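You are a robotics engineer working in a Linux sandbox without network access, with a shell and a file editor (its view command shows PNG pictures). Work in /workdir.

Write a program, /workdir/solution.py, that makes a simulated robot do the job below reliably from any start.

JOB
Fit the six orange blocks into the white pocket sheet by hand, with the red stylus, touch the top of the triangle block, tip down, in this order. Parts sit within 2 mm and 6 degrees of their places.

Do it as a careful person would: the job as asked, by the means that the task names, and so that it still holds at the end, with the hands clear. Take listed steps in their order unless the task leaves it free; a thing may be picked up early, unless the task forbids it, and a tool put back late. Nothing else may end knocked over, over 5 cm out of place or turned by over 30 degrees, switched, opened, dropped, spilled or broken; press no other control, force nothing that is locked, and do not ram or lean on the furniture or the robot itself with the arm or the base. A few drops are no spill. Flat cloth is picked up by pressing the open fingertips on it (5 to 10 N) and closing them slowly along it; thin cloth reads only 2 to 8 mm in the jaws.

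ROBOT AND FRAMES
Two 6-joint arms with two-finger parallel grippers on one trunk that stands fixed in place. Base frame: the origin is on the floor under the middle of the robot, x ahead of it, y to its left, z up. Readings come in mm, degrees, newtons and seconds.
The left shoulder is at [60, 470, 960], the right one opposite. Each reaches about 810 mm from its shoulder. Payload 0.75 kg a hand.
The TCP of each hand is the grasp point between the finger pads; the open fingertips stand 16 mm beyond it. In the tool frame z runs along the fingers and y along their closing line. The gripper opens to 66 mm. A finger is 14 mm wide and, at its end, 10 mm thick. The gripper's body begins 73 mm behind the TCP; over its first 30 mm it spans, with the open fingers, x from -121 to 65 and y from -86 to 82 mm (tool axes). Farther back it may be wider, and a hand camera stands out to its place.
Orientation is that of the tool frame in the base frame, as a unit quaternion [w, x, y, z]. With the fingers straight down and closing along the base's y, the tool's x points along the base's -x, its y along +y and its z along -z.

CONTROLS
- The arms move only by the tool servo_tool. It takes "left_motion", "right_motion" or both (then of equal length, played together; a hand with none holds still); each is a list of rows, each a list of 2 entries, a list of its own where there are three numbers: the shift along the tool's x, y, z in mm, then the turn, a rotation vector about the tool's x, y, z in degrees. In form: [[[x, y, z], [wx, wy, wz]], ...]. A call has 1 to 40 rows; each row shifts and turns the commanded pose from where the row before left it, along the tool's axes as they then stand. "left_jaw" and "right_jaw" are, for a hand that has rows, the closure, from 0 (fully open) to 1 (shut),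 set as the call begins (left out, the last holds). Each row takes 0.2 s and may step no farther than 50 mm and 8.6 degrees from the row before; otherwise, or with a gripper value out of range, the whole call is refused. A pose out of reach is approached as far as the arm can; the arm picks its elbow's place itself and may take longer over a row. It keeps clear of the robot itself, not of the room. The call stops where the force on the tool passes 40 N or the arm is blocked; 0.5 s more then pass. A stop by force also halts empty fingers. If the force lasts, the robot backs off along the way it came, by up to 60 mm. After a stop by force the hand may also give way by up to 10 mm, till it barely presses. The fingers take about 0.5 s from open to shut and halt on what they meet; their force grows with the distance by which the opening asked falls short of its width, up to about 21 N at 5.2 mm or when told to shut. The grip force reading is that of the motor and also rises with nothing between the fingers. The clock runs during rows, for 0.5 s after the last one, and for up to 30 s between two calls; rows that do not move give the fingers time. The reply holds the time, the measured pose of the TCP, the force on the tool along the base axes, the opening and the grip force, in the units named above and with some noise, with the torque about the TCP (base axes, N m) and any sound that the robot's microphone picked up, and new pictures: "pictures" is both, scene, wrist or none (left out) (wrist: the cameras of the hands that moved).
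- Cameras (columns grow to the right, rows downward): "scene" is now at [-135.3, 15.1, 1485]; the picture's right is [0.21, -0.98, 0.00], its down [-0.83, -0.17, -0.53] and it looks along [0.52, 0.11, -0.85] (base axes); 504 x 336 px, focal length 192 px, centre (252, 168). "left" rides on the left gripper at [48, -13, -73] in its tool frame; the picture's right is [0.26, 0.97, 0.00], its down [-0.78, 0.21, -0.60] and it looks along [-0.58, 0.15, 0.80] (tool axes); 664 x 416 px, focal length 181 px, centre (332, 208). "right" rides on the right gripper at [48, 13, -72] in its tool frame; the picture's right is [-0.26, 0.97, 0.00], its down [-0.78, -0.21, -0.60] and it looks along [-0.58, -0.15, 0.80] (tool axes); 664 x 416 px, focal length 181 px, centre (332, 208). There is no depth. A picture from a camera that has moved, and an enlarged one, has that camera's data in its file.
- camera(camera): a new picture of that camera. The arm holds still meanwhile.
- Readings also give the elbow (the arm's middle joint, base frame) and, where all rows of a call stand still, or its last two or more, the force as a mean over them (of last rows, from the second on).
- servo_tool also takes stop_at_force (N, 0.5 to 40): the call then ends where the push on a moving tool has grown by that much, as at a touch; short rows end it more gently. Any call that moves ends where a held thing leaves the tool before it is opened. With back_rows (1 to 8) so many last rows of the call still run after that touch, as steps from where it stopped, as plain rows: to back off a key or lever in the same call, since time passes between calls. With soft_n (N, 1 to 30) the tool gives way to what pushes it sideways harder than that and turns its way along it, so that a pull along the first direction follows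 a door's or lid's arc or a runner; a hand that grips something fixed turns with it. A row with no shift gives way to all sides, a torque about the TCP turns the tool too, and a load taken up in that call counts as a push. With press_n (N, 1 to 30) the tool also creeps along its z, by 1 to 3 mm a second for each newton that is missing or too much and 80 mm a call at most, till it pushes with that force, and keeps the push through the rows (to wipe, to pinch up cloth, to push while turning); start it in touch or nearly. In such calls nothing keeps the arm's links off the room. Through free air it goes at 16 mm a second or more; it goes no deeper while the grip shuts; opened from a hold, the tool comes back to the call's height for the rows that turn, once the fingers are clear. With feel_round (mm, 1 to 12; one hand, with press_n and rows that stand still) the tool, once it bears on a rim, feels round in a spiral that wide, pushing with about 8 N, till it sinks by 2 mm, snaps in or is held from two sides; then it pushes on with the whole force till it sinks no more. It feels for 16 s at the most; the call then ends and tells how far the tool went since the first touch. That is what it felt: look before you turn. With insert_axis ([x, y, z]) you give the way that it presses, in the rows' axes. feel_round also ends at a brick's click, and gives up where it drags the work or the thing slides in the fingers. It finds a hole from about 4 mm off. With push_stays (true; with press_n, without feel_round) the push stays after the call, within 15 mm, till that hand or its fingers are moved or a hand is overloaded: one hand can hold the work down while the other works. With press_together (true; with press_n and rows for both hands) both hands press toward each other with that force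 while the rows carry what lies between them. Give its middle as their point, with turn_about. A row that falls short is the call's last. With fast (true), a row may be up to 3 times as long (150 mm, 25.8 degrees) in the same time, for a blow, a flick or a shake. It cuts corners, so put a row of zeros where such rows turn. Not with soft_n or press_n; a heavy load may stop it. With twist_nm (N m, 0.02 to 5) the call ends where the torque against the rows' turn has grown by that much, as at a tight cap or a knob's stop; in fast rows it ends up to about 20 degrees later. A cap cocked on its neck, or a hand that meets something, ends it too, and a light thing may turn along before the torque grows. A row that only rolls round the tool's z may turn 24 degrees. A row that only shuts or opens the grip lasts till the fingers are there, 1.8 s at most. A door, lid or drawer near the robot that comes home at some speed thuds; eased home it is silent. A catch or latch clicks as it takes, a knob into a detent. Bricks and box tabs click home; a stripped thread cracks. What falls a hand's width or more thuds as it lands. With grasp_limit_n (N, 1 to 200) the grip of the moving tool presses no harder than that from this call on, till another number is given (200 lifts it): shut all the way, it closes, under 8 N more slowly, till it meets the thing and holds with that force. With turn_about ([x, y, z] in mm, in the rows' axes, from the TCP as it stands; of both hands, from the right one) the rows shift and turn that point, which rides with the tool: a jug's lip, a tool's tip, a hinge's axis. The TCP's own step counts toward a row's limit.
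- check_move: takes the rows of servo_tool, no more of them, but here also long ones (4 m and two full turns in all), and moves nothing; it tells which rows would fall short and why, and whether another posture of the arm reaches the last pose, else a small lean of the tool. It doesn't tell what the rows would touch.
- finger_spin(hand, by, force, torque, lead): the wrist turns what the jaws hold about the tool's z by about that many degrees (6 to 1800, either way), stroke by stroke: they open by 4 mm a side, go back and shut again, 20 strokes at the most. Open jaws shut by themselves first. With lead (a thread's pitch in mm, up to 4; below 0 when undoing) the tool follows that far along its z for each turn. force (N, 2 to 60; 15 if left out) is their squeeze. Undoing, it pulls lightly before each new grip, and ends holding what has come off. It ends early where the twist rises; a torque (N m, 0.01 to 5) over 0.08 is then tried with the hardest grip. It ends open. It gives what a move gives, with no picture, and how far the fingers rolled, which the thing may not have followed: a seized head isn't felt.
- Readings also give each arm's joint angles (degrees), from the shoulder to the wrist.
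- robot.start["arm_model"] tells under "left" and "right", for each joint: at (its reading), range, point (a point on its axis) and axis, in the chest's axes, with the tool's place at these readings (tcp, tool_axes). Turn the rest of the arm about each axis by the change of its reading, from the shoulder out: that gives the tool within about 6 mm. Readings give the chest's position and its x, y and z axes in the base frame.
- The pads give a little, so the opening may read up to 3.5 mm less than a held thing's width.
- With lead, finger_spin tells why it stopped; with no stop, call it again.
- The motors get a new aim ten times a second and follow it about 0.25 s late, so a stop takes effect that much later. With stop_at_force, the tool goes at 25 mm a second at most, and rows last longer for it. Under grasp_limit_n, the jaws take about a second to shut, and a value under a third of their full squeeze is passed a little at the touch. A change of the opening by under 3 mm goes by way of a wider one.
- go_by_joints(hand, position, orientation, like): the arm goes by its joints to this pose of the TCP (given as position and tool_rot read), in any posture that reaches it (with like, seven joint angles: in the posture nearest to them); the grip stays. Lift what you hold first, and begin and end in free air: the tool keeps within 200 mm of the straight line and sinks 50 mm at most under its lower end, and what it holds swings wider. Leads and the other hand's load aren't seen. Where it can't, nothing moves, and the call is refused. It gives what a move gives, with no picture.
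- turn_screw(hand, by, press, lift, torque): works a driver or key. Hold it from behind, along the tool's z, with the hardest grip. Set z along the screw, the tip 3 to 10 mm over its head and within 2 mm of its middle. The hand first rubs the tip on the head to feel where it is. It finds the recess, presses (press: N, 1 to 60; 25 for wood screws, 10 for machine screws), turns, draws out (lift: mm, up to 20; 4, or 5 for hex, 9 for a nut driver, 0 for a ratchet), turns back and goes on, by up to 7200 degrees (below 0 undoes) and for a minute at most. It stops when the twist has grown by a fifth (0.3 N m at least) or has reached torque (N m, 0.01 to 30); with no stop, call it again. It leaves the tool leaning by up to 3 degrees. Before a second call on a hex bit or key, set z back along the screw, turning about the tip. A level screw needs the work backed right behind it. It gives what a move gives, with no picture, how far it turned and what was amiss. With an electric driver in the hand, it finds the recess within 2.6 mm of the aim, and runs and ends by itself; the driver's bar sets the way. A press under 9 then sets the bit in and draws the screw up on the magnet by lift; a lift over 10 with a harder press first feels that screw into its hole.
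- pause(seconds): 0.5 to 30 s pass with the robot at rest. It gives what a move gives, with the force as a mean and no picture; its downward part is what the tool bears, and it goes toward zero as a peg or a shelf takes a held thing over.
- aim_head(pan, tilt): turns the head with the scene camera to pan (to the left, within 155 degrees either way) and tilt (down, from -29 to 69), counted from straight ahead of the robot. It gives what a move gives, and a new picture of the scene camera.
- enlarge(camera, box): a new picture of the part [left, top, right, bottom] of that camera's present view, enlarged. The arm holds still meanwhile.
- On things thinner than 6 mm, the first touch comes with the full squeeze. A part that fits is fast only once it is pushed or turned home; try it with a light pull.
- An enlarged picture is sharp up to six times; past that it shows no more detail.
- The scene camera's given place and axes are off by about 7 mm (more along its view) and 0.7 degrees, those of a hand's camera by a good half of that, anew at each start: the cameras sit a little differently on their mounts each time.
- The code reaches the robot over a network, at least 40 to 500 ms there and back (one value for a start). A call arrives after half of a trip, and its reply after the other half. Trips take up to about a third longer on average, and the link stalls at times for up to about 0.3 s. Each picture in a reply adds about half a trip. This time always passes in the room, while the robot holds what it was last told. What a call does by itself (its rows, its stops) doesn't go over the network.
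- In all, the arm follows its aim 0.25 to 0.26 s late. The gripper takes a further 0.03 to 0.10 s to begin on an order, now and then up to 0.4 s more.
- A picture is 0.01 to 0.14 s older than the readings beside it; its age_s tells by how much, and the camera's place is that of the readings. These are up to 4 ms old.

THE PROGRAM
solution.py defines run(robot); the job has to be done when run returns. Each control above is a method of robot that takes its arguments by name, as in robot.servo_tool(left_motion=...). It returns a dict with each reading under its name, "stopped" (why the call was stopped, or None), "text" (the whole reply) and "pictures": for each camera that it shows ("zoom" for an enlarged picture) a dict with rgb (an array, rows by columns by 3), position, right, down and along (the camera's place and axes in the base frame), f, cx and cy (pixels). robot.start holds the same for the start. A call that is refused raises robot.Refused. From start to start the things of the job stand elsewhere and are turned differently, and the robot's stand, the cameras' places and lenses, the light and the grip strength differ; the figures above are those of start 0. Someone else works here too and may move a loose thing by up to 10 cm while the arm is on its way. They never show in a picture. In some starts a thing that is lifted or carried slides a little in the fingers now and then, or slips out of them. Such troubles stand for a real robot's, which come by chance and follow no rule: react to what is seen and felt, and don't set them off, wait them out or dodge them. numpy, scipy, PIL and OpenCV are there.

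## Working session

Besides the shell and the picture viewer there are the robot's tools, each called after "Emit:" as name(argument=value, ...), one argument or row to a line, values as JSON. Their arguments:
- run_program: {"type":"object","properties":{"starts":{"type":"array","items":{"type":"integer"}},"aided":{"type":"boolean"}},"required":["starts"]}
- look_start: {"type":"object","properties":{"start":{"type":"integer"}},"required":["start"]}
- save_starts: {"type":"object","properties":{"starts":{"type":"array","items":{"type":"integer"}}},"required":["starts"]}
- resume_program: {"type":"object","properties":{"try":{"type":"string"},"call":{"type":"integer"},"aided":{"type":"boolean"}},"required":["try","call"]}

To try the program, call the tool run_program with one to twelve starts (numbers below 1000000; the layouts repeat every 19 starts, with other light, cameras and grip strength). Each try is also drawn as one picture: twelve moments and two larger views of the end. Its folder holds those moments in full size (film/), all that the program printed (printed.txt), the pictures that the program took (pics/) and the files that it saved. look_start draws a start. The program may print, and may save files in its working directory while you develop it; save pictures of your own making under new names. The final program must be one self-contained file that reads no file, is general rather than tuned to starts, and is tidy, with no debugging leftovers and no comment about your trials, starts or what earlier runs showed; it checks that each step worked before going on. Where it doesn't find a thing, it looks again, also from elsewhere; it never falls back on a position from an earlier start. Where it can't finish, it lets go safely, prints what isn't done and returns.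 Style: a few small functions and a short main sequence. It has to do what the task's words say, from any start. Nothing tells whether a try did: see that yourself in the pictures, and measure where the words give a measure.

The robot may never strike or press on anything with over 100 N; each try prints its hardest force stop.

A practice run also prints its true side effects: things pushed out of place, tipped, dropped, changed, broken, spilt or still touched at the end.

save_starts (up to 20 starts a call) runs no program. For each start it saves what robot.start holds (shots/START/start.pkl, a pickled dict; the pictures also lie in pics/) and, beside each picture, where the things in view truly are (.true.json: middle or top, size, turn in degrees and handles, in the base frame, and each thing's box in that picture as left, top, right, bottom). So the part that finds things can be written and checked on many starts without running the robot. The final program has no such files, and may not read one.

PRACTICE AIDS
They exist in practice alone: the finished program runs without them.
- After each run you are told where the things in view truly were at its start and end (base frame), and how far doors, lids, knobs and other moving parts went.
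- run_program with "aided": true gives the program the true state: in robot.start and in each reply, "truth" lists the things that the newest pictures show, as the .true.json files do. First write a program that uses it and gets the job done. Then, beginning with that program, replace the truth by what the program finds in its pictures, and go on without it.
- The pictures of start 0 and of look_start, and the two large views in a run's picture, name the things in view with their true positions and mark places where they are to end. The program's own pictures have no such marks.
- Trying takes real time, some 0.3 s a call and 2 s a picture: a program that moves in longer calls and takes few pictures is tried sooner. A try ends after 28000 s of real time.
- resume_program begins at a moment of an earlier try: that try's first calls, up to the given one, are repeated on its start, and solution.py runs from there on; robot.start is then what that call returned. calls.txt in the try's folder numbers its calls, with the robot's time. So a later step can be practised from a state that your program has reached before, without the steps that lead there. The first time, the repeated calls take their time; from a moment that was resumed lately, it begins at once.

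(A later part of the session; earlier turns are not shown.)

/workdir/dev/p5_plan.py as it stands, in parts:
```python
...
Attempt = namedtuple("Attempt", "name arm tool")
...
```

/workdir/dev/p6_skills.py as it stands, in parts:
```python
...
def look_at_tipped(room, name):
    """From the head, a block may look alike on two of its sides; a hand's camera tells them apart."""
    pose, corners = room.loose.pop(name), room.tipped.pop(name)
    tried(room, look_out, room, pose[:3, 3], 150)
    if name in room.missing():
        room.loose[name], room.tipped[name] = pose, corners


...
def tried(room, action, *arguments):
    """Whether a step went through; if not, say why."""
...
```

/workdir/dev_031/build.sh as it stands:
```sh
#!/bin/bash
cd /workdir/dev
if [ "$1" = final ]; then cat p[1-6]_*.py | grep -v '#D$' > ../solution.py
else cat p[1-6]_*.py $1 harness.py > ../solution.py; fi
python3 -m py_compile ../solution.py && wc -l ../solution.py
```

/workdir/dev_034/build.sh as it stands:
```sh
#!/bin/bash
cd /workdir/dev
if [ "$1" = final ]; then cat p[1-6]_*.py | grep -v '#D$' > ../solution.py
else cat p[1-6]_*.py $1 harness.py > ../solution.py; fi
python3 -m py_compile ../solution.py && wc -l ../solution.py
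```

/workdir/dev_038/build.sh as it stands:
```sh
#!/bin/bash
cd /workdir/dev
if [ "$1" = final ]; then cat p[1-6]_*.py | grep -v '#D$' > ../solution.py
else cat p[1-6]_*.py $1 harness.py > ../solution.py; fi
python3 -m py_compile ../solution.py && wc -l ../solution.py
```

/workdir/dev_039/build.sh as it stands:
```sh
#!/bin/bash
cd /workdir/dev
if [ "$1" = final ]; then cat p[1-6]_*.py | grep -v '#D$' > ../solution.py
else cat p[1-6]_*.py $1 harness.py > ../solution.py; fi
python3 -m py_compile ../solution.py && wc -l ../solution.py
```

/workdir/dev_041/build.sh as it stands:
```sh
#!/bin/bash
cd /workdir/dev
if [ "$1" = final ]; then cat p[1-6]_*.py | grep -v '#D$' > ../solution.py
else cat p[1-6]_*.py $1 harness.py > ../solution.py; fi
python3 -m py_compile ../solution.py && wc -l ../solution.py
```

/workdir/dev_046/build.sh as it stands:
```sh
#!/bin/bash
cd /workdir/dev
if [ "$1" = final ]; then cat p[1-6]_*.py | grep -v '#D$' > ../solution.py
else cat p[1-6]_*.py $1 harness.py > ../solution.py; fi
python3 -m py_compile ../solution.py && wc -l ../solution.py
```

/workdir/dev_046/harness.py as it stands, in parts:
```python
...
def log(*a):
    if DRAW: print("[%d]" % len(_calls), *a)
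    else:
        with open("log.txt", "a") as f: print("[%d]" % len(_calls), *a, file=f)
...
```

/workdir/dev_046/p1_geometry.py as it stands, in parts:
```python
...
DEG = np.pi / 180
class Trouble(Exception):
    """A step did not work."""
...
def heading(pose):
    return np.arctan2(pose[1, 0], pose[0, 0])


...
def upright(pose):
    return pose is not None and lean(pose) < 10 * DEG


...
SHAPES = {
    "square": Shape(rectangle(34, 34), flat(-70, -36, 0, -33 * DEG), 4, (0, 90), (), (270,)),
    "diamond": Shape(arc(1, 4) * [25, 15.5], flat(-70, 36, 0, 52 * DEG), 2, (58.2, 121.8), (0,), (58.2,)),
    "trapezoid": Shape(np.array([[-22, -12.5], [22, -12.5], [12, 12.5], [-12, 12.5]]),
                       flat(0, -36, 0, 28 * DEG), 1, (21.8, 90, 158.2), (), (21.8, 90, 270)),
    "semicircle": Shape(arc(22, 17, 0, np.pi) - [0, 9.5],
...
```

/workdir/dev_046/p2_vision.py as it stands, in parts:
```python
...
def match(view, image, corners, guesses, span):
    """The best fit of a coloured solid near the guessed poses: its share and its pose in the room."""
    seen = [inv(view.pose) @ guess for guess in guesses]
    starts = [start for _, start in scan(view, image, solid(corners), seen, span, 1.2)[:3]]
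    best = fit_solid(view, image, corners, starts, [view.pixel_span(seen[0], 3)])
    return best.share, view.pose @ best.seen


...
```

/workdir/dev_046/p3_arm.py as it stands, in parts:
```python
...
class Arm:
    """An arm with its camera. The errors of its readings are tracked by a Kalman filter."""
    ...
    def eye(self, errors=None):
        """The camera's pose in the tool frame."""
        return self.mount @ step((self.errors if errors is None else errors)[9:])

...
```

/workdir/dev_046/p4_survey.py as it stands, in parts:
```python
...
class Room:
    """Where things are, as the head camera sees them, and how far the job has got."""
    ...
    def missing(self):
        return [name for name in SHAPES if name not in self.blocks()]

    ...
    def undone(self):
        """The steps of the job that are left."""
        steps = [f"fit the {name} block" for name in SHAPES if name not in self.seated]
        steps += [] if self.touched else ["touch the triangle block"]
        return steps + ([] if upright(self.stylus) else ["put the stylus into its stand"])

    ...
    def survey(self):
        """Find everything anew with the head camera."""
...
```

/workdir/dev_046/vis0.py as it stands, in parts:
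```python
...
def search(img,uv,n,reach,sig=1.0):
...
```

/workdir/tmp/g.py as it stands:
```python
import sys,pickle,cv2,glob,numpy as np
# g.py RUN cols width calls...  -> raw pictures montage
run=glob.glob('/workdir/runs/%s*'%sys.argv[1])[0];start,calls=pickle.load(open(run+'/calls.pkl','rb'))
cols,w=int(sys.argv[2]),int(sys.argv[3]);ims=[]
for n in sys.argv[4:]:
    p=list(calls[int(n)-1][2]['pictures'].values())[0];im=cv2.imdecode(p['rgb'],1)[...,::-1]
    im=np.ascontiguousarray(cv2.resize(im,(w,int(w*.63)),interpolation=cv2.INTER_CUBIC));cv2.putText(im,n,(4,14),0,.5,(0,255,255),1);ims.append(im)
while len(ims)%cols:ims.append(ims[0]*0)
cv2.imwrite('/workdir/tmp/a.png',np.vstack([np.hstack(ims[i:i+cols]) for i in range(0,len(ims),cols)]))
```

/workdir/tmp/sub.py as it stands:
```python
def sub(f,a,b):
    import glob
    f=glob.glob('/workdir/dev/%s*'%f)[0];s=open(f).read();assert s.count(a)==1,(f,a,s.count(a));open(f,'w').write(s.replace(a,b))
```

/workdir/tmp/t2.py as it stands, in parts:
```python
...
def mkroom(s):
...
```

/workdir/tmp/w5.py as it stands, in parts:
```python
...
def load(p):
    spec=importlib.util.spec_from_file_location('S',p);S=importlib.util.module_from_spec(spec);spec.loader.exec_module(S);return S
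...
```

View /workdir/tmp/a.png

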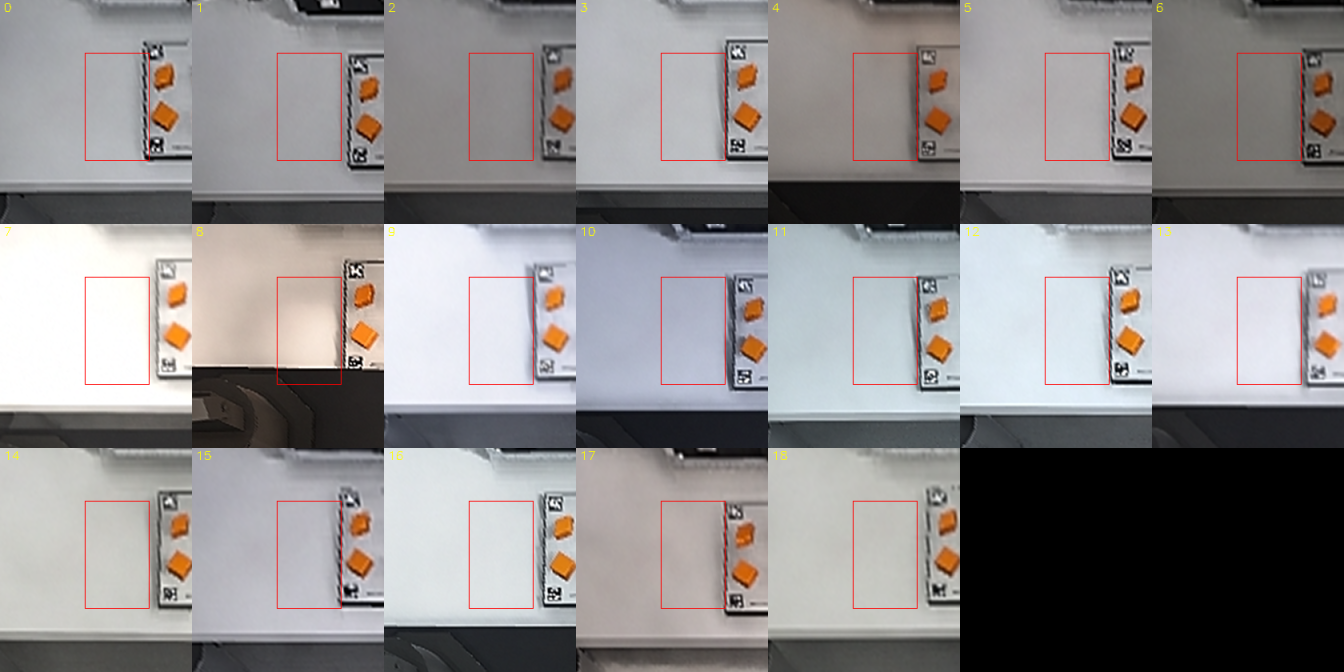

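```bash
cd /workdir/tmp; python3 g.py 049_start1 3 420 167 318 329 475 494 500 2>&1 | tail -1; python3 - <<'E'
import pickle
s,c=pickle.load(open('/workdir/runs/049_start1/calls.pkl','rb'))
print([(i+1,x[0]) for i,x in enumerate(c) if x[2]['pictures'] and (160<i<170 or 310<i<332 or 470<i<505)])
E
```

```text
IndexError: list index out of range
[(164, 'aim_head'), (165, 'enlarge'), (166, 'enlarge'), (167, 'enlarge'), (168, 'enlarge'), (169, 'enlarge'), (312, 'enlarge'), (313, 'enlarge'), (314, 'enlarge'), (315, 'enlarge'), (318, 'enlarge'), (323, 'aim_head'), (324, 'enlarge'), (325, 'enlarge'), (326, 'enlarge'), (329, 'enlarge'), (474, 'enlarge'), (475, 'enlarge'), (491, 'aim_head'), (492, 'enlarge'), (493, 'enlarge'), (494, 'enlarge'), (495, 'enlarge'), (498, 'enlarge'), (499, 'camera'), (500, 'enlarge'), (505, 'enlarge')]
```

```bash
cd /workdir/tmp; sed -i "s|run=glob.glob('/workdir/runs/%s\*'%sys.argv\[1\])\[0\]|run=sorted(glob.glob('/workdir/runs/%s*'%sys.argv[1]))[0]|" g.py; python3 g.py 049_start1 3 420 168 318 329 475 494 500
```

```text
(no output)
```

View /workdir/tmp/a.png

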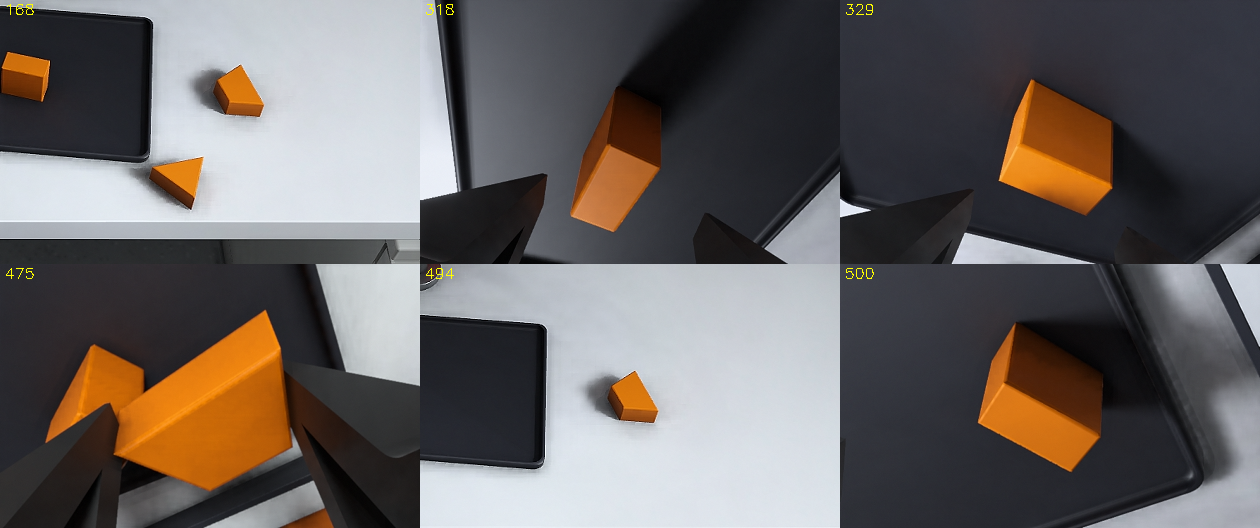

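```bash
cd /workdir/tmp; head -30 k6.py k7.py k8.py k10.py k12.py | cut -c1-220; cat ../dev/replay.py; ls ../runs/*/calls.pkl | wc -l; grep -l -E "lean (1[0-9]|2[0-9])" ../runs/*/log.txt | wc -l
```

```text
==> k6.py <==
import sys,pickle,itertools
sys.path.insert(0,'/workdir');from solution import *
start,calls=pickle.load(open('/workdir/runs/036_start0/calls.pkl','rb'));B=pickle.load(open('/workdir/runs/036_start0/body.pkl','rb'))
boxes=eval(sys.argv[1]);ims=[]
for k in map(int,sys.argv[2:]):
    n,pose,tool,gap=B[k]
    p=dict(calls[n-1][2]['pictures']['zoom']);p['rgb']=cv2.imdecode(p['rgb'],1);v=View(p)
    im=np.ascontiguousarray((255*(p['rgb'][...,::-1]/255)**.5).astype(np.uint8));S=1.5;im=cv2.resize(im,None,fx=S,fy=S,interpolation=cv2.INTER_CUBIC)
    for b,col in zip(boxes,[(0,255,0),(0,255,255),(255,128,0),(255,0,255),(0,0,255)]):
        c=np.array(list(itertools.product(*b)),float);u=(v.pixels(inv(pose)@tool,c)+.5)*S
        for i,j in itertools.combinations(range(8),2):
            if (c[i]!=c[j]).sum()==1:cv2.line(im,tuple(np.int32(u[i])),tuple(np.int32(u[j])),col,1,cv2.LINE_AA)
    for s in(-1,1):cv2.circle(im,tuple(np.int32((v.pixels(inv(pose)@tool,[[3.5,s*gap/2,16]])[0]+.5)*S)),3,(0,0,255),-1)
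    cv2.putText(im,str(k),(4,16),0,.6,(0,255,255),1);ims.append(im)
cv2.imwrite('a.png',np.vstack([np.hstack(ims[i:i+2]) for i in range(0,len(ims),2)]))

==> k7.py <==
from t2 import *
rng=np.random.default_rng(0)
for k in range(24):
    room=mkroom(9);name='trapezoid';p=room.loose[name]
    d=np.r_[rng.normal(size=2)*4,0,rng.normal()*8*DEG] if k>1 else np.array([[0,0,0,0],[3,5,0,-8*DEG]][k])
    room.loose={name:flat(*d[:3])@p@flat(0,0,0,d[3])};room.seated=set(SHAPES)-{name}
    try:t=plan(room)
    except Trouble:print(d.round(2),'none');continue
    g=t.grasp.pose;print(d.round(2),'cost %.1f tilt %.0f line %.0f h %.1f w %.1f open %.0f'%(t.cost,np.arcsin(g[2,0])/DEG,np.arctan2(g[1,1],g[0,1])/DEG%180,carry(g,PAD_END)[2],t.grasp.width,t.opening))

==> k8.py <==
from t2 import *
room=mkroom(14);room.loose={};room.seated=set(SHAPES)
print(room.sheet[:3,3],room.tray[:3,3],room.stand[:3,3])
g=Ground(room,'stylus')
room.stylus=g.resting(flat(518,-3,762,np.arctan2(-.49,.87))@LYING);print(room.stylus[:3,3])
grasps=stylus_grasps(room,g);spots=free_spots(room,g,'stylus');print(len(spots))
on=onward_costs(room,g,'stylus',grasps,spots);print(np.isfinite(on).sum())
for gr in grasps:
    c,o=taking(g,gr,room.stylus)
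    if c<np.inf:print(gr.arm.side,'tilt %.0f'%(np.arccos(-gr.pose[2,2])/DEG),gr.pose[:3,3].round(),'%.1f'%c,'fin %.1f'%finishing(room,g,'stylus',gr)[0],'spot %.1f %.1f'%(easiest(g,gr,spots)[0],easiest(g,gr,spots,on)[0]))

==> k10.py <==
from t2 import *
import re,os
cases=[]
for seed in (1,2):
    rng=np.random.default_rng(seed)
    want=[l.split('sheet')[0].strip() for l in open('k9%s.txt'%'ab'[seed-1]) if 'STUCK' in l]
    for it in range(60):
        s=int(rng.integers(19));room=mkroom(s);room.loose={};room.seated=set(SHAPES)
        a=room.stand[:2,3];b=room.pocket('triangle')[:2,3]
        p=a+(b-a)*rng.uniform(0,1.1)+rng.normal(0,35,2);yaw=rng.uniform(0,7);t=bool(rng.integers(2))
        if ('%d %s'%(s,p.round())) in want:cases.append((s,p,yaw))
pickle.dump(cases,open('k10.pkl','wb'))

==> k12.py <==
from t2 import *
S.log=print
def pic(n):
    d=json.load(open('/workdir/runs/042_start93/pics/%s.json'%n));d['rgb']=cv2.imread('/workdir/runs/042_start93/pics/%s.png'%n)[...,::-1];return d
print({k:v for k,v in pic('395_zoom').items() if k!='rgb'})
room=mkroom(17);room.loose={};room.seated=set(SHAPES)-{'semicircle'};room.sheet=flat(507,144,762,-89.5*DEG)
room.tipped['semicircle']=tipped_corners('semicircle',270)
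print(room.tipped['semicircle'].min(0),room.tipped['semicircle'].max(0))
for yaw in (-145,-55,35,125):
    room.loose['semicircle']=flat(527,85,762,yaw*DEG)
    print(yaw,[(t.grasp.arm.side,round(t.cost,1)) for t in topplings(room,'semicircle')])
    g=Ground(room,'semicircle');corners=room.corners('semicircle');top=corners[corners[:,2]>corners[:,2].max()-1].mean(0)
    for arm,flip in itertools.product(room.arms,(0,np.pi)):
        s=''
        for tilt in range(-16,57,8):
            tool=(room.loose['semicircle']@flat(*top-[0,0,7],flip)@pointing(tilt*DEG)@frame(-PAD_END))[None]
            s+=' %d:%s%s%s'%(tilt,'R' if arm.reaches(tool)[0] and arm.reaches(raised(tool,25))[0] else '-','F' if g.headroom(tool,finger_points(18,7),.5)[0]>.7 else '-','B' if g.headroom(tool,BODY,8)[0]>8 else '-')
        print('  ',arm.side,round(flip),s)
import sys,pickle,cv2,os,glob,shutil
sys.path.insert(0,'/workdir');import solution as S
run=glob.glob('/workdir/runs/%s*'%sys.argv[1])[0]
start,calls=pickle.load(open(run+'/calls.pkl','rb'))
class R:
    replay=True;Refused=type('Refused',(Exception,),{})
    def __init__(s):s.start=start;s.i=0
    def __getattr__(s,name):
        def call(**k):
            if s.i>=min(len(calls),int(sys.argv[2]) if len(sys.argv)>2 else 9999) or calls[s.i][0]!=name: print('replay diverges at',s.i,name);os._exit(0)
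            r=dict(calls[s.i][2]);s.i+=1
            r['pictures']={c:{**p,'rgb':cv2.imdecode(p['rgb'],1)} for c,p in r['pictures'].items()};return r
        return call
shutil.rmtree('/workdir/tmp/draw',True);os.makedirs('/workdir/tmp/draw');S.DRAW=True
S.run(R())
95
14
```

```bash
cd /workdir/tmp; python3 - <<'E'
from sub import sub
sub('p4','''        if best[0] < 0.9 and any(attempt.name == name for attempt in self.attempts):
            for corners in (tipped_corners(name, side) for side in SHAPES[name].sides):
                share, pose = match(view, view.orange, corners, guesses, span)
                best = max(best, (share - 0.1, pose, corners), key=lambda found: found[0])
''','''        handicap = 0.1 if upright(best[1]) else 0.0
        if best[0] < 1 - handicap and any(attempt.name == name for attempt in self.attempts):
            for corners in (tipped_corners(name, side) for side in SHAPES[name].sides):
                share, pose = match(view, view.orange, corners, guesses, span)
                log("    stance", name, "%.2f flat %.2f" % (share, best[0]))  #D
                best = max(best, (share - handicap, pose, corners), key=lambda found: found[0])
''')
sub('p4','''    def all_seen(self):
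''','''    def doubtful(self, name):
        """Whether a loose block seems to stand on a side, or still lies where it has been tried."""
        tools = [attempt.tool for attempt in self.attempts if attempt.name == name]
        return name in self.tipped or any(norm((tool - self.loose[name])[:2, 3]) < 25 for tool in tools)

    def all_seen(self):
''')
sub('p6','''def look_at_tipped(room, name):
    """From the head, a block may look alike on two of its sides; a hand's camera tells them apart."""
    pose, corners = room.loose.pop(name), room.tipped.pop(name)
    tried(room, look_out, room, pose[:3, 3], 150)
    if name in room.missing():
        room.loose[name], room.tipped[name] = pose, corners
''','''def look_closer(room, name):
    """From the head, a block may look alike in two stances; a hand's camera tells them apart."""
    loose, tipped = dict(room.loose), dict(room.tipped)
    room.tipped.pop(name, None)
    tried(room, look_out, room, room.loose.pop(name)[:3, 3], 150)
    if name in room.missing():
        room.loose, room.tipped = loose, tipped
''')
sub('p6','''    for name in list(room.tipped):
        look_at_tipped(room, name)
''','''    for name in list(filter(room.doubtful, room.loose)):
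        look_closer(room, name)
''')
E
cd ..; dev/build.sh; cd tmp; cat > k19.py <<'E'
from t2 import *
import glob,re,os
out=[]
S.log=lambda *a:out.append(' '.join(map(str,a)))
for f in sorted(glob.glob('/workdir/runs/*/log.txt')):
    d=os.path.dirname(f)
    if not os.path.exists(d+'/calls.pkl'):continue
    L=open(f).read().split('\n');seen=set();calls=None
    for l in L:
        m=re.match(r'\[(\d+)\]   (\w+) (\d\.\d\d) \[(.*)\] yaw \S+ lean (\S+) (TIPPED)?',l)
        if not m or float(m[5])<9 or m[6] or int(m[1])<40:continue
        key=(m[2],tuple((np.array(m[4].split(),float)/8).round()))
        if key in seen:continue
        seen.add(key)
        try:
            if calls is None:start,calls=pickle.load(open(d+'/calls.pkl','rb'))
        except Exception as e:break
        i=int(m[1])-1
        while calls[i][0]=='enlarge':i-=1
        if calls[i][0]!='aim_head':continue
        room=mkroom(0);room.sheet=room.case=room.tray=room.stand=room.stylus=None
        class Rb:
            def get(s):
                r=dict(calls[s.i][2]);s.i+=1
                if not r['pictures']:raise Trouble('end')
                r['pictures']={c:{**p,'rgb':cv2.imdecode(p['rgb'],1)} for c,p in r['pictures'].items()};return r
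            def aim_head(s,**k):return s.get()
            def enlarge(s,**k):return s.get()
        rb=room.robot=Rb();rb.start=start;rb.i=i;room.attempts=[Attempt(m[2],None,np.eye(4))];out.clear()
        try:room.survey()
        except (Trouble,KeyError) as t:pass
        st=sorted([o for o in out if 'stance '+m[2] in o],key=lambda o:o.split()[2])[-1:]
        print(os.path.basename(d),m[1],m[2],m[3],'lean',m[5],'->',[o[:12+len(m[2])]+o[o.index('yaw'):] for o in out if o.startswith('  '+m[2])],st,flush=True)
E
python3 k19.py
```

```text
1566 ../solution.py
030_start27 138 diamond 0.87 lean 14.5 -> ['  diamond 0.87 [338yaw 141.9 lean 14.5  next 0.51'] ['    stance diamond 0.61 flat 0.87']
030_start3 237 square 0.76 lean 12.4 -> ['  square 0.76 [376yaw 54.8 lean 12.3  next 0.31'] ['    stance square 0.34 flat 0.76']
039_start16 374 trapezoid 0.85 lean 13.4 -> ['  trapezoid 0.85 [320yaw -60.7 lean 13.4  next 0'] ['    stance trapezoid 0.54 flat 0.85']
046_start12 169 pentagon 0.99 lean 17.8 -> ['  pentagon 0.99 [420yaw 35.5 lean 17.8  next 0.4'] ['    stance pentagon 0.83 flat 0.30']
047_start10 273 semicircle 0.89 lean 10.1 -> ['  semicircle 0.89 [331yaw 110.3 lean 10.1  next 0.57'] ['    stance semicircle 0.61 flat 0.49']
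049_start1 168 square 0.92 lean 17.1 -> ['  square 0.98 [437yaw 74.4 lean 0.1 TIPPED next 0.4'] ['    stance square 0.98 flat 0.92']
```

```bash
cd /workdir; cat > dev/t_tmp.py <<'E'

# practice only: look closely at every loose block, twice
_rounds = []
_doubtful = Room.doubtful
Room.doubtful = lambda self, name: _doubtful(self, name) or len(self.attempts) in (6, 8)
_closer = look_closer
def look_closer(room, name):
    before = room.loose[name]
    _closer(room, name)
    log("CLOSER", name, "same" if room.loose[name] is before else (room.loose[name] - before)[:3, 3], "%.0f" % ((heading(room.loose[name]) - heading(before)) / DEG % (360 / SHAPES[name].folds)), name in room.tipped)
def run(robot):
    room = Room(robot, [Arm(robot, side) for side in ("left", "right")])
    room.attempts += [Attempt(name, room.arms[0], np.eye(4)) for name in SHAPES]
    tried(room, do_job, room)
    print("Not done: " + ", ".join(room.undone()) if room.undone() else "Done.")
E
dev/build.sh t_tmp.py
```

```text
1581 ../solution.py
```

Emit:
run_program(
  starts=[9,17,7],
  aided=true,
)

```text
start 9: the program ran to its end; ended at 955 s after 443 calls; force stops 0; side effects: none; picture: runs/050_start9/film.png
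truly, at the start (base frame, mm): square block middle [465.0, -95.0, 763.0], turned -84.0 degrees; triangle block middle [359.0, -254.0, 759.0], turned 97.0 degrees; semicircle block middle [398.0, -45.0, 763.0], turned 95.0 degrees; pentagon block middle [467.0, -31.0, 763.0], turned -95.0 degrees; diamond block middle [340.0, -113.0, 759.0], turned -124.0 degrees; trapezoid block middle [584.0, -141.0, 759.0], turned 119.0 degrees; red stylus middle [558.0, -52.0, 808.0], turned -89.0 degrees; block tray middle [430.0, -95.0, 754.0], turned -90.0 degrees; pocket sheet middle [455.0, 145.0, 756.0], turned -90.0 degrees; stylus stand middle [558.0, -52.0, 772.0], turned -89.0 degrees; right latch lever middle [621.0, -45.0, 822.0], turned to -0.0 degrees (shut 0.0, open 110.0); power switch middle [623.0, -123.0, 805.0], turned to 12.0 degrees (shut -12.0, open 12.0); right latch loop middle [621.0, -45.0, 809.0], turned to 0.0 degrees (shut 0.0, open 170.0); stop button rim middle [689.0, -146.0, 854.0], turned to -0.0 degrees (shut 0.0, open 50.0); emergency stop button middle [689.0, -146.0, 854.0], slid to -0.0 (shut 0.0, open 4.0); carrying handle middle [619.0, 115.0, 789.0], turned to -0.0 degrees (shut 0.0, open 90.0)
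truly, at the end (base frame, mm): square block middle [422.0, 215.0, 765.0], turned -123.0 degrees; triangle block middle [493.0, 139.0, 765.0], turned 174.0 degrees; semicircle block middle [494.0, 73.0, 765.0], turned -129.0 degrees; pentagon block middle [423.0, 76.0, 765.0], turned -70.0 degrees; diamond block middle [493.0, 215.0, 765.0], turned -38.0 degrees; trapezoid block middle [421.0, 145.0, 765.0], turned -62.0 degrees; red stylus middle [560.0, -51.0, 808.0], turned -88.0 degrees; left latch lever middle [621.0, 275.0, 822.0], turned to -0.0 degrees (shut 0.0, open 110.0); left latch loop middle [621.0, 275.0, 809.0], turned to 0.0 degrees (shut 0.0, open 170.0); touch pointer middle [635.0, -575.0, 755.0], turned -90.0 degrees
truly, parts that move: right latch lever turns from 0 (shut) to 110 (open) degrees: -0 at the start, -0 to -0 on the way, -0 at the end; power switch turns from -12 (shut) to 12 (open) degrees: 12 at the start, 12 to 12 on the way, 12 at the end; right latch loop turns from 0 (shut) to 170 (open) degrees: 0 at the start, 0 to 0 on the way, 0 at the end; stop button rim turns from 0 (shut) to 50 (open) degrees: -0 at the start, -0 to -0 on the way, -0 at the end; emergency stop button slides from 0 (shut) to 4 (open) mm: -0 at the start, -0 to -0 on the way, -0 at the end; carrying handle turns from 0 (shut) to 90 (open) degrees: -0 at the start, -0 to -0 on the way, -0 at the end; left latch lever turns from 0 (shut) to 110 (open) degrees: -0 at the start, -0 to -0 on the way, -0 at the end; left latch loop turns from 0 (shut) to 170 (open) degrees: 0 at the start, 0 to 0 on the way, 0 at the end
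Done.
real time 739 s, calls 443, pictures 172

start 17: the program ran to its end; ended at 817 s after 444 calls; force stops 0; side effects: none; picture: runs/050_start17/film.png
truly, at the start (base frame, mm): square block middle [515.0, -95.0, 763.0], turned -84.0 degrees; triangle block middle [496.0, -256.0, 759.0], turned -47.0 degrees; semicircle block middle [380.0, -83.0, 759.0], turned -88.0 degrees; pentagon block middle [517.0, -31.0, 763.0], turned -95.0 degrees; diamond block middle [466.0, -99.0, 763.0], turned -96.0 degrees; trapezoid block middle [624.0, -142.0, 759.0], turned -146.0 degrees; red stylus middle [598.0, -77.0, 808.0], turned -94.0 degrees; block tray middle [480.0, -95.0, 754.0], turned -90.0 degrees; pocket sheet middle [505.0, 145.0, 756.0], turned -90.0 degrees; stylus stand middle [599.0, -77.0, 772.0], turned -94.0 degrees; power switch middle [673.0, -123.0, 805.0], turned to 12.0 degrees (shut -12.0, open 12.0); right latch lever middle [671.0, -45.0, 822.0], turned to -0.0 degrees (shut 0.0, open 110.0)
truly, at the end (base frame, mm): square block middle [473.0, 213.0, 765.0], turned 147.0 degrees; triangle block middle [550.0, 146.0, 765.0], turned -66.0 degrees; semicircle block middle [546.0, 73.0, 765.0], turned -128.0 degrees; pentagon block middle [474.0, 74.0, 765.0], turned -70.0 degrees; diamond block middle [545.0, 213.0, 765.0], turned -38.0 degrees; trapezoid block middle [472.0, 143.0, 765.0], turned -62.0 degrees; red stylus middle [598.0, -77.0, 808.0], turned -98.0 degrees
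truly, parts that move: power switch turns from -12 (shut) to 12 (open) degrees: 12 at the start, 12 to 12 on the way, 12 at the end; right latch lever turns from 0 (shut) to 110 (open) degrees: -0 at the start, -0 to -0 on the way, -0 at the end; right latch loop turns from 0 (shut) to 170 (open) degrees: 0 at the start, 0 to 0 on the way, 0 at the end; left latch lever turns from 0 (shut) to 110 (open) degrees: -0 at the start, -0 to -0 on the way, -0 at the end; carrying handle turns from 0 (shut) to 90 (open) degrees: -0 at the start, -0 to -0 on the way, -0 at the end; stop button rim turns from 0 (shut) to 50 (open) degrees: -0 at the start, -0 to -0 on the way, -0 at the end; left latch loop turns from 0 (shut) to 170 (open) degrees: 0 at the start, 0 to 0 on the way, 0 at the end; emergency stop button slides from 0 (shut) to 4 (open) mm: -0 at the start, -0 to -0 on the way, -0 at the end
Done.
real time 711 s, calls 444, pictures 179

start 7: the program ran to its end; ended at 598 s after 364 calls; force stops 0; side effects: none; picture: runs/050_start7/film.png
truly, at the start (base frame, mm): square block middle [415.0, -45.0, 763.0], turned -84.0 degrees; triangle block middle [273.0, -14.0, 759.0], turned 29.0 degrees; semicircle block middle [346.0, 19.0, 763.0], turned -78.0 degrees; pentagon block middle [417.0, 19.0, 763.0], turned -95.0 degrees; diamond block middle [345.0, -45.0, 763.0], turned -6.0 degrees; trapezoid block middle [403.0, -213.0, 759.0], turned -138.0 degrees; red stylus middle [524.0, -29.0, 808.0], turned -90.0 degrees; block tray middle [380.0, -45.0, 754.0], turned -90.0 degrees; power switch middle [573.0, -73.0, 805.0], turned to 12.0 degrees (shut -12.0, open 12.0); pocket sheet middle [405.0, 195.0, 756.0], turned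 -90.0 degrees; stop button rim middle [639.0, -96.0, 854.0], turned to -0.0 degrees (shut 0.0, open 50.0); emergency stop button middle [639.0, -96.0, 854.0], slid to -0.0 (shut 0.0, open 4.0); stylus stand middle [524.0, -29.0, 772.0], turned -90.0 degrees; right latch lever middle [571.0, 5.0, 822.0], turned to -0.0 degrees (shut 0.0, open 110.0); keypad cord middle [632.0, -200.0, 760.0]; capture key middle [636.0, -269.0, 776.0], slid to -0.0 (shut 0.0, open 3.0)
truly, at the end (base frame, mm): square block middle [369.0, 260.0, 765.0], turned 57.0 degrees; triangle block middle [436.0, 193.0, 765.0], turned 54.0 degrees; semicircle block middle [442.0, 119.0, 765.0], turned -128.0 degrees; pentagon block middle [370.0, 118.0, 765.0], turned -142.0 degrees; diamond block middle [441.0, 260.0, 765.0], turned -38.0 degrees; trapezoid block middle [369.0, 190.0, 765.0], turned -62.0 degrees; red stylus middle [523.0, -29.0, 808.0], turned -89.0 degrees; left latch lever middle [571.0, 325.0, 822.0], turned to -0.0 degrees (shut 0.0, open 110.0); touch pointer middle [585.0, -525.0, 755.0], turned -90.0 degrees; pocket sheet middle [405.0, 190.0, 756.0], turned -90.0 degrees; memory stick middle [644.0, -423.0, 754.0], turned -82.0 degrees
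truly, parts that move: power switch turns from -12 (shut) to 12 (open) degrees: 12 at the start, 12 to 12 on the way, 12 at the end; stop button rim turns from 0 (shut) to 50 (open) degrees: -0 at the start, -0 to -0 on the way, -0 at the end; emergency stop button slides from 0 (shut) to 4 (open) mm: -0 at the start, -0 to -0 on the way, -0 at the end; right latch lever turns from 0 (shut) to 110 (open) degrees: -0 at the start, -0 to -0 on the way, -0 at the end; capture key slides from 0 (shut) to 3 (open) mm: -0 at the start, -0 to -0 on the way, -0 at the end; left latch lever turns from 0 (shut) to 110 (open) degrees: -0 at the start, -0 to -0 on the way, -0 at the end; left latch loop turns from 0 (shut) to 170 (open) degrees: 0 at the start, 0 to 0 on the way, 0 at the end; save key slides from 0 (shut) to 3 (open) mm: -0 at the start, -0 to -0 on the way, -0 at the end
Trouble: the pentagon block is not where it was seen
Done.
real time 537 s, calls 364, pictures 149
```

```bash
cd /workdir; for s in 9 17 7; do echo == $s; grep -E "CLOSER|PLAN|TROUBLE|TIPPED" runs/050_start$s/log.txt | cut -c1-100 | sed 's/semicircle/semi/; s/ block//'; done
```

```text
== 9
[39] CLOSER trapezoid [-0.04  4.54 -3.9 ] 0 False
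[46] CLOSER semi [ 0.55  1.93 -1.48] 360 False
[53] CLOSER triangle [ 2.52  3.19 -3.49] 0 False
[60] CLOSER diamond [ 0.6   2.74 -1.81] 1 False
[67] CLOSER square [-0.02  1.48 -0.42] 90 False
[74] CLOSER pentagon [-0.36  1.31  0.02] 71 False
[74] PLAN pentagon left cost 3.2 tilt 16 [422.29  71.95 760.32]  lean 0
[102] PLAN semi left cost 5.8 tilt 8 [494.22  71.74 760.32]  lean 0
[159] CLOSER trapezoid [ 0.26  3.55 -2.57] 0 False
[166] CLOSER triangle [ 2.    3.14 -3.18] 0 False
[173] CLOSER diamond [ 0.62  2.79 -1.91] 1 False
[180] CLOSER square [-0.17  1.6  -0.2 ] 0 False
[180] PLAN triangle right cost 9.4 tilt 0 [396.23 -32.99 758.32] relay lean 0
[204] PLAN triangle left cost 0.8 tilt 8 [495.55 140.78 760.32]  lean 0
[234] PLAN square right cost 9.7 tilt 0 [396.26 -32.99 758.32] relay lean 0
[259] PLAN square left cost 0.8 tilt 8 [425.94 211.71 760.32]  lean 0
[289] PLAN diamond right cost 13.3 tilt 16 [396.16 -32.83 758.32] relay lean 0
[313] PLAN diamond left cost 1.1 tilt 8 [497.56 210.9  760.32]  lean 0
[347] PLAN trapezoid right cost 12.9 tilt 40 [383.02 106.53 766.32] relay lean 0
[372] PLAN trapezoid left cost 0.4 tilt 0 [425.21 141.32 760.32]  lean 0
[398] PLAN stylus left cost 1.5 tilt 44 [497.15 141.18 778.32]  lean 0
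== 17
[39] CLOSER trapezoid [ 0.08  2.7  -2.5 ] 359 False
[46] CLOSER triangle [ 1.6  4.3 -3.6] 119 False
[53] CLOSER diamond [ 0.07  1.45 -0.92] 180 False
[60] CLOSER semi [ 0.43  2.84 -2.55] 360 False
[67] CLOSER square [ 0.11  1.35 -0.54] 0 False
[74] CLOSER pentagon [-0.02  1.02 -0.61] 0 False
[74] PLAN pentagon right cost 7.2 tilt 24 [467.94  70.46 760.93]  lean 0
[108] PLAN triangle right cost 11.5 tilt 0 [442.81 -34.63 758.93] relay lean 0
[140] CLOSER triangle [ 0.38  1.31 -1.43] 0 False
[147] CLOSER trapezoid [ 0.05  2.63 -2.53] 359 False
[154] CLOSER semi [ 0.69  2.7  -2.43] 360 False
[161] CLOSER diamond [ 0.11  1.28 -0.85] 0 False
[168] CLOSER square [-0.01  1.19 -0.47] 0 False
[168] PLAN triangle left cost 2.6 tilt 16 [540.16 140.37 760.93]  lean 0
[197] PLAN diamond right cost 14.3 tilt 0 [442.95 -35.45 758.93] relay lean 0
[221] PLAN diamond left cost 4.9 tilt 24 [540.47 210.37 760.93]  lean 0
[257] PLAN square right cost 14.6 tilt 8 [443.02 -35.37 758.93] relay lean 0
[281] PLAN square left cost 6.2 tilt 24 [469.49 210.39 760.93]  lean 0
[310] PLAN trapezoid right cost 15.8 tilt 24 [442.11 -33.84 758.93] relay lean 0
[335] PLAN trapezoid left cost 5.7 tilt 16 [469.17 140.39 760.93]  lean 0
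[369] PLAN semi left cost 19.8 tilt 24 [542.99  69.   760.93]  lean 0
[408] PLAN stylus right cost 10.3 tilt 44 [543.56 138.83 778.93]  lean 12
== 7
[39] CLOSER trapezoid [-1.04  0.09  0.71] 359 False
[46] CLOSER diamond [-1.49  0.83  0.59] 180 False
[53] CLOSER semi [-0.77  0.37  0.22] 360 False
[60] CLOSER triangle [-0.59  1.66 -0.46] 120 False
[67] CLOSER square [-1.05  0.79  0.24] 0 False
[74] CLOSER pentagon [-1.23  0.16  0.51] 72 False
[74] PLAN pentagon left cost 0.1 tilt 0 [368.75 123.86 748.2 ]  lean 0
[77] TROUBLE the pentagon is not where it was seen
[86] PLAN triangle left cost 0.3 tilt 0 [440.35 194.27 748.2 ]  lean 0
[128] CLOSER trapezoid [-0.61  1.2   0.39] 359 False
[135] CLOSER semi [-0.37  0.19  0.14] 360 False
[142] CLOSER diamond [-1.08  0.71  0.69] 180 False
[149] CLOSER square [-0.35  1.52 -0.54] 1 False
[156] CLOSER pentagon [-1.26  0.53  0.93] 72 False
[156] PLAN pentagon left cost 0.3 tilt 0 [369.25 118.68 748.2 ]  lean 0
[185] PLAN semi left cost 0.5 tilt 0 [441.23 118.55 748.2 ]  lean 0
[215] PLAN diamond left cost 0.9 tilt 8 [441.43 258.59 748.2 ]  lean 0
[244] PLAN square left cost 2.8 tilt 16 [367.64 257.92 748.2 ]  lean 0
[273] PLAN trapezoid right cost 8.7 tilt 0 [381.48 -13.8  746.2 ] relay lean 0
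[296] PLAN trapezoid left cost 0.3 tilt 0 [366.93 189.19 748.2 ]  lean 0
[324] PLAN stylus left cost 0.9 tilt 32 [438.94 189.6  766.2 ]  lean 0
```

```bash
cd /workdir; sed -n '/^\[86\] PLAN/,/^\[128\]/p' runs/050_start7/log.txt | grep -v sits | cut -c1-140 | head -50; cat tmp/creep.py
```

```text
[86] PLAN triangle left cost 0.3 tilt 0 [440.35 194.27 748.2 ]  lean 0
[89]   see triangle 1.00 [-1.21  0.09 -0.97] [-0.11 -0.1   0.03]
[90]    settle 0.62 0.70 [ 0.07 -0.17  0.19 -0.24 -0.02 -0.08]
[91]   see triangle 0.95 [0.14 0.29 0.14] [-0.09 -0.2  -0.04]
[92]    settle 1.98 0.33 [-0.04  0.17 -0.41  0.    0.01  0.23]
[93]   sunk [-0.61  2.19 -1.23]
[94]   gripped gap 33.8 of 35.2 [ 0.21  1.11 -1.64]
[95]   held triangle 0.98 gap 33.8 [ 2.01 -0.83  0.48 -0.1  -0.11 -0.02]
[98]   calib left share 0.99 [0.99 0.99 0.99] [-0.29  0.13  0.34] [ 0.04  0.04 -0.06]
[99]   held triangle 1.00 gap 33.8 [-0.09 -0.02 -0.18  0.01  0.02  0.09]
[100]    settle 2.39 0.82 [ 0.07  0.19 -0.57  0.04  0.26 -0.  ]
[101]   calib left share 0.99 [0.99 0.99 0.99] [-0.07  0.01  0.11] [ 0.05  0.04 -0.  ]
[102]   held triangle 0.98 gap 33.8 [-0.1   0.08  0.09  0.    0.03  0.04]
[103]    settle 1.70 0.51 [-0.2  -0.12  0.12 -0.01 -0.07 -0.31]
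[104]    settle 1.24 0.78 [ 0.18  0.03  0.13 -0.16 -0.05  0.26]
[105]    settle 0.23 0.91 [-0.   -0.18  0.13 -0.01 -0.03 -0.12]
[106]   pressed 2.5 [ 0.45 -1.05  3.39 -0.18 -0.05 -0.11]
[108]   calib left share 0.99 [0.99 0.99 0.99] [-0.47  0.22 -0.2 ] [0.   0.03 0.05]
[109]   held triangle 1.00 gap 33.8 [ 0.09 -0.05 -0.09  0.    0.03  0.02]
[110]    settle 1.16 0.02 [ 0.02  0.41 -0.8  -0.23  0.82  0.22]
[111]    settle 0.38 0.01 [-0.05 -0.13  0.26  0.21 -0.43 -0.24]
[112]   pressed 2.5 [ 0.55 -0.22 -0.9  -0.05  0.06 -0.15]
[118] sheet share 1.00
[118]   tray 1.65 [381.78 -45.76 742.2 ]
[119]     stance diamond 0.45 flat 0.28
[119]     stance trapezoid 0.32 flat 0.34
[119]     stance trapezoid 0.43 flat 0.34
[119]     stance trapezoid 0.40 flat 0.34
[119]     stance semicircle 0.63 flat 0.29
[119]     stance semicircle 0.66 flat 0.53
[119]     stance pentagon 0.42 flat 0.30
[120]     stance square 0.35 flat 0.29
[120]     stance diamond 0.49 flat 0.70
[120]     stance semicircle 0.25 flat 0.50
[120]     stance semicircle 0.43 flat 0.50
[120]     stance pentagon 0.38 flat 0.49
[120]     stance square 0.35 flat 0.30
[120]     stance diamond 0.51 flat 0.34
[120]     stance trapezoid 0.57 flat 0.54
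[120]     stance trapezoid 0.44 flat 0.54
[120]     stance trapezoid 0.76 flat 0.54
[120]     stance pentagon 0.77 flat 0.83
[120]     stance square 0.53 flat 0.27
[120]     stance trapezoid 0.43 flat 0.58
[120]     stance trapezoid 0.15 flat 0.58
[120]     stance trapezoid 0.29 flat 0.58
[120]     stance semicircle 0.23 flat 0.22
[120]     stance semicircle 0.23 flat 0.22
[120]     stance pentagon 0.24 flat 0.31
[120]   trapezoid 1.00 [ 406.05 -213.92  740.82] yaw -136.7 lean 0.0  next 0.7
import sys,re,glob,numpy as np
for d in sorted(glob.glob('/workdir/runs/%s*'%sys.argv[1])):
    last=None;plan='';out='';pr=[]
    for l in open(d+'/log.txt'):
        if 'PLAN' in l:w=l.split();plan=w[2][:4]+w[3][0]+w[7];pr=[];n0=w[0]
        m=re.search(r'pressed (\S+) \[ *(\S+) +(\S+) +(\S+)',l)
        if m:pr.append('%.1f'%float(m[4]))
        m=re.search(r'survey: sheet \[ *(\S+) +(\S+)',l)
        if m:
            p=np.array([float(m[1]),float(m[2])])
            if last is not None and np.linalg.norm(p-last)>1.5: out+=' %s%s(%.1f %.1f)<%s>'%(n0,plan,*(p-last),' '.join(pr))
            last=p
    if out:print(d[-11:],out)
```

```bash
cd /workdir; grep "survey: sheet" runs/050_start7/log.txt | cut -c1-70; python3 tmp/creep.py 04; python3 tmp/creep.py 05; python3 - <<'E'
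import pickle,numpy as np
np.set_printoptions(precision=1,suppress=True,linewidth=200)
s,c=pickle.load(open('/workdir/runs/050_start7/calls.pkl','rb'))
for i in range(103,117):
    n,k,r=c[i]
    if 'left_position' in r: print(i+1,n,len(k.get('left_motion',[])),k.get('left_jaw'),np.array(r['left_position']),r['left_finger_gap'],np.array(r['left_wrist_force']))
E
```

```text
[9] survey: sheet [404.44 194.04 754.2 ] -89.71 seated [] loose ['diam
[32] survey: sheet [404.35 194.06 754.2 ] -89.67 seated [] loose ['dia
[86] survey: sheet [404.35 194.06 754.2 ] -89.67 seated [] loose ['dia
[121] survey: sheet [405.34 188.63 754.2 ] -90.07 seated ['triangle'] 
[185] survey: sheet [405.34 188.61 754.2 ] -90.09 seated ['pentagon', 
[215] survey: sheet [405.33 188.64 754.2 ] -90.08 seated ['pentagon', 
[244] survey: sheet [403.92 188.06 754.2 ] -89.77 seated ['diamond', '
[273] survey: sheet [402.96 189.36 754.2 ] -89.68 seated ['diamond', '
[296] survey: sheet [402.93 189.39 754.2 ] -89.67 seated ['diamond', '
[324] survey: sheet [402.94 189.39 754.2 ] -89.67 seated ['diamond', '
[364] survey: sheet [404.24 188.79 754.2 ] -89.76 seated ['diamond', '
040_start58  [280]squal8(1.2 2.0)<-0.1>
040_start64  [90]semil0(3.9 -4.6)<6.8 4.8 5.0 4.5>
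040_start68  [61]pentl16(-1.9 -5.1)<>
041_start71  [171]trapl0(0.8 -4.3)<-0.7>
041_start72  [34]semil0(1.7 -1.4)<-0.4> [95]diaml8(5.0 1.1)<3.4 4.2 3.5>
041_start75  [139]trapl0(1.8 -1.5)<-0.7>
041_start77  [33]diaml0(0.4 -5.0)<-0.9> [156]trial8(-1.7 -0.6)<4.2 -0.6>
041_start78  [57]trapr24(0.9 1.8)<4.1 3.7>
050_start17  [335]trapl16(2.0 -1.1)<4.1 0.0>
/050_start7  [86]trial0(1.0 -5.4)<3.4 -0.9> [215]diaml8(-1.4 -0.6)<-0.4> [244]squal16(-1.0 1.3)<1.2>
/050_start9  [204]trial8(1.9 0.5)<-0.0>
104 servo_tool 8 None [438.4 186.9 788.2] 33.8 [ 0.7 -0.4  1.8]
105 servo_tool 8 None [438.6 188.1 786.5] 33.8 [-0.3 -0.4  1.6]
106 servo_tool 6 None [439.4 187.9 781.3] 33.8 [-3.2  1.8 10.9]
107 servo_tool 4 None [439.9 187.7 791.8] 33.8 [-0.6  0.3 -1.9]
110 servo_tool 8 None [438.1 188.9 787.7] 33.8 [-0.1 -0.2  1.3]
111 servo_tool 8 None [438.5 187.9 787.7] 33.8 [0.2 0.1 1.4]
112 servo_tool 6 None [439.2 188.2 777.3] 33.8 [-1.4 -0.2  7.7]
113 servo_tool 4 0.31439393939393945 [440.  188.4 777.6] 45.1 [-2.5  1.2  0.6]
114 servo_tool 4 None [440.8 188.  810. ] 45.0 [-0.5  0.2 -1.9]
115 servo_tool 13 None [ 310.3  472.  1038.1] 45.0 [ 1.2  0.  -1.1]
116 go_by_joints 0 None [ 310.4  472.2 1038.8] 45.0 [2.2 0.1 0.2]
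117 aim_head 0 None [ 310.3  472.2 1038.7] 45.0 [ 1.4 -1.   1. ]Traceback (most recent call last):
  File "/workdir/tmp/creep.py", line 4, in <module>
    for l in open(d+'/log.txt'):
             ~~~~^^^^^^^^^^^^^^
FileNotFoundError: [Errno 2] No such file or directory: '/workdir/runs/042_start81/log.txt'
```

```bash
cd /workdir; ls start0 start0/pics runs/040_start64/film; python3 - <<'E'
import json
for c in ['scene','left']:
    try:
        d=json.load(open(f'/workdir/shots/93/pics/000_{c}.true.json'));print(d.keys());print([t for t in d['things'] if 'sheet' in t['name'] or 'square' in t['name']])
        print({k:v for k,v in d.items() if k!='things'})
    except Exception as e:print(e)
E
```

```text
runs/040_start64/film:
00_0s.png
01_24s.png
02_46s.png
03_82s.png
04_107s.png
05_137s.png
06_176s.png
07_214s.png
08_262s.png
09_341s.png
10_420s.png
11_477s.png

start0:
pics

start0/pics:
000_left.json
000_left.png
000_right.json
000_right.png
000_scene.json
000_scene.png
dict_keys(['time_s', 'things'])
[{'name': 'square block', 'centre': [515.0, -95.0, 763.0], 'size': [34.0, 34.0, 18.0], 'yaw': -84.0, 'tilt': 0, 'foot_top_z': [754.0, 772.0], 'box': [302, 171, 313, 181]}, {'name': 'pocket sheet', 'centre': [505.0, 145.0, 756.0], 'size': [220.0, 210.0, 12.0], 'yaw': -90.0, 'tilt': 0, 'foot_top_z': [750.0, 762.0], 'box': [207, 149, 275, 198]}]
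{'time_s': 0.0}
dict_keys(['time_s', 'things'])
[{'name': 'square block', 'centre': [515.0, -95.0, 763.0], 'size': [34.0, 34.0, 18.0], 'yaw': -84.0, 'tilt': 0, 'foot_top_z': [754.0, 772.0]}, {'name': 'pocket sheet', 'centre': [505.0, 145.0, 756.0], 'size': [220.0, 210.0, 12.0], 'yaw': -90.0, 'tilt': 0, 'foot_top_z': [750.0, 762.0], 'box': [278, 149, 406, 256]}]
{'time_s': 0.0}
```

View /workdir/start0/pics/000_left.png

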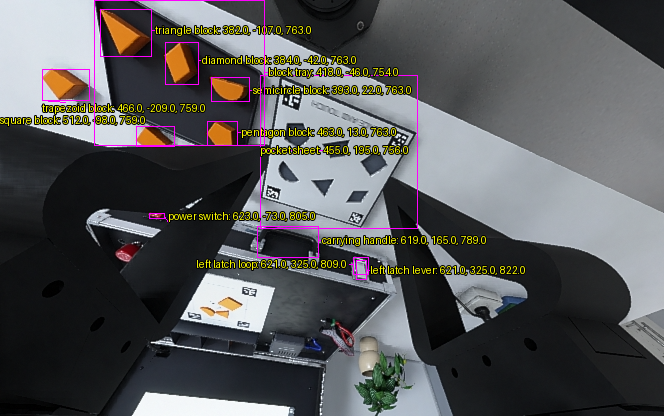

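```bash
cd /workdir/tmp; cat > creep2.py <<'E'
import sys,re,glob,os,numpy as np
rows=[]
for d in sorted(glob.glob('/workdir/runs/0[345]*')):
    if not os.path.exists(d+'/log.txt') or int(os.path.basename(d)[:3])<34:continue
    last=None;cur=None
    for l in open(d+'/log.txt'):
        v=lambda:np.array(re.findall(r'\[([^\]]*)\]',l)[1].split(),float)
        if 'STAND' in l or 'TROUBLE' in l:cur=None
        if 'PLAN' in l:
            w=l.split();cur=None if 'relay' in l or 'stylus' in l else dict(n=w[0]+w[2][:4],tilt=int(w[7]),h=3.,pr=[])
        elif cur and 'gripped' in l:cur['h']+=v()[2]
        elif cur and ' held ' in l:cur['h']-=v()[2]
        elif cur and 'pressed' in l:cur['pr'].append(v()[2])
        m=re.search(r'survey: sheet \[ *(\S+) +(\S+)',l)
        if m:
            p=np.array([float(m[1]),float(m[2])])
            if last is not None and cur and cur['pr']:rows.append((cur['h']+cur['pr'][-1],np.linalg.norm(p-last),len(cur['pr']),cur['tilt'],cur['pr'][-1],d[-11:]+cur['n']))
            last=p;cur=None
a=np.array([r[:5] for r in rows]);print(len(a))
one=a[a[:,2]==1]
for lo,hi in zip([-9,0,.5,1,1.5,2,2.5,3,4],[0,.5,1,1.5,2,2.5,3,4,12]):
    s=one[(one[:,0]>=lo)&(one[:,0]<hi)]
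    if len(s):print(lo,hi,len(s),'mean %.2f max %.2f n>1.5: %d'%(s[:,1].mean(),s[:,1].max(),(s[:,1]>1.5).sum()))
for k in (2,3,4):
    s=a[a[:,2]==k]
    if len(s):print('presses',k,len(s),'mean %.2f max %.2f'%(s[:,1].mean(),s[:,1].max()))
for r in rows:
    if r[1]>2.2:print('tip %.1f creep %.1f n %d tilt %d last %.1f %s'%r)
E
python3 creep2.py
```

```text
Traceback (most recent call last):
  File "/workdir/tmp/creep2.py", line 12, in <module>
    elif cur and ' held ' in l:cur['h']-=v()[2]
                                         ~^^
  File "/workdir/tmp/creep2.py", line 7, in <lambda>
    v=lambda:np.array(re.findall(r'\[([^\]]*)\]',l)[1].split(),float)
                      ~~~~~~~~~~~~~~~~~~~~~~~~~~~~~^^^
IndexError: list index out of range
```

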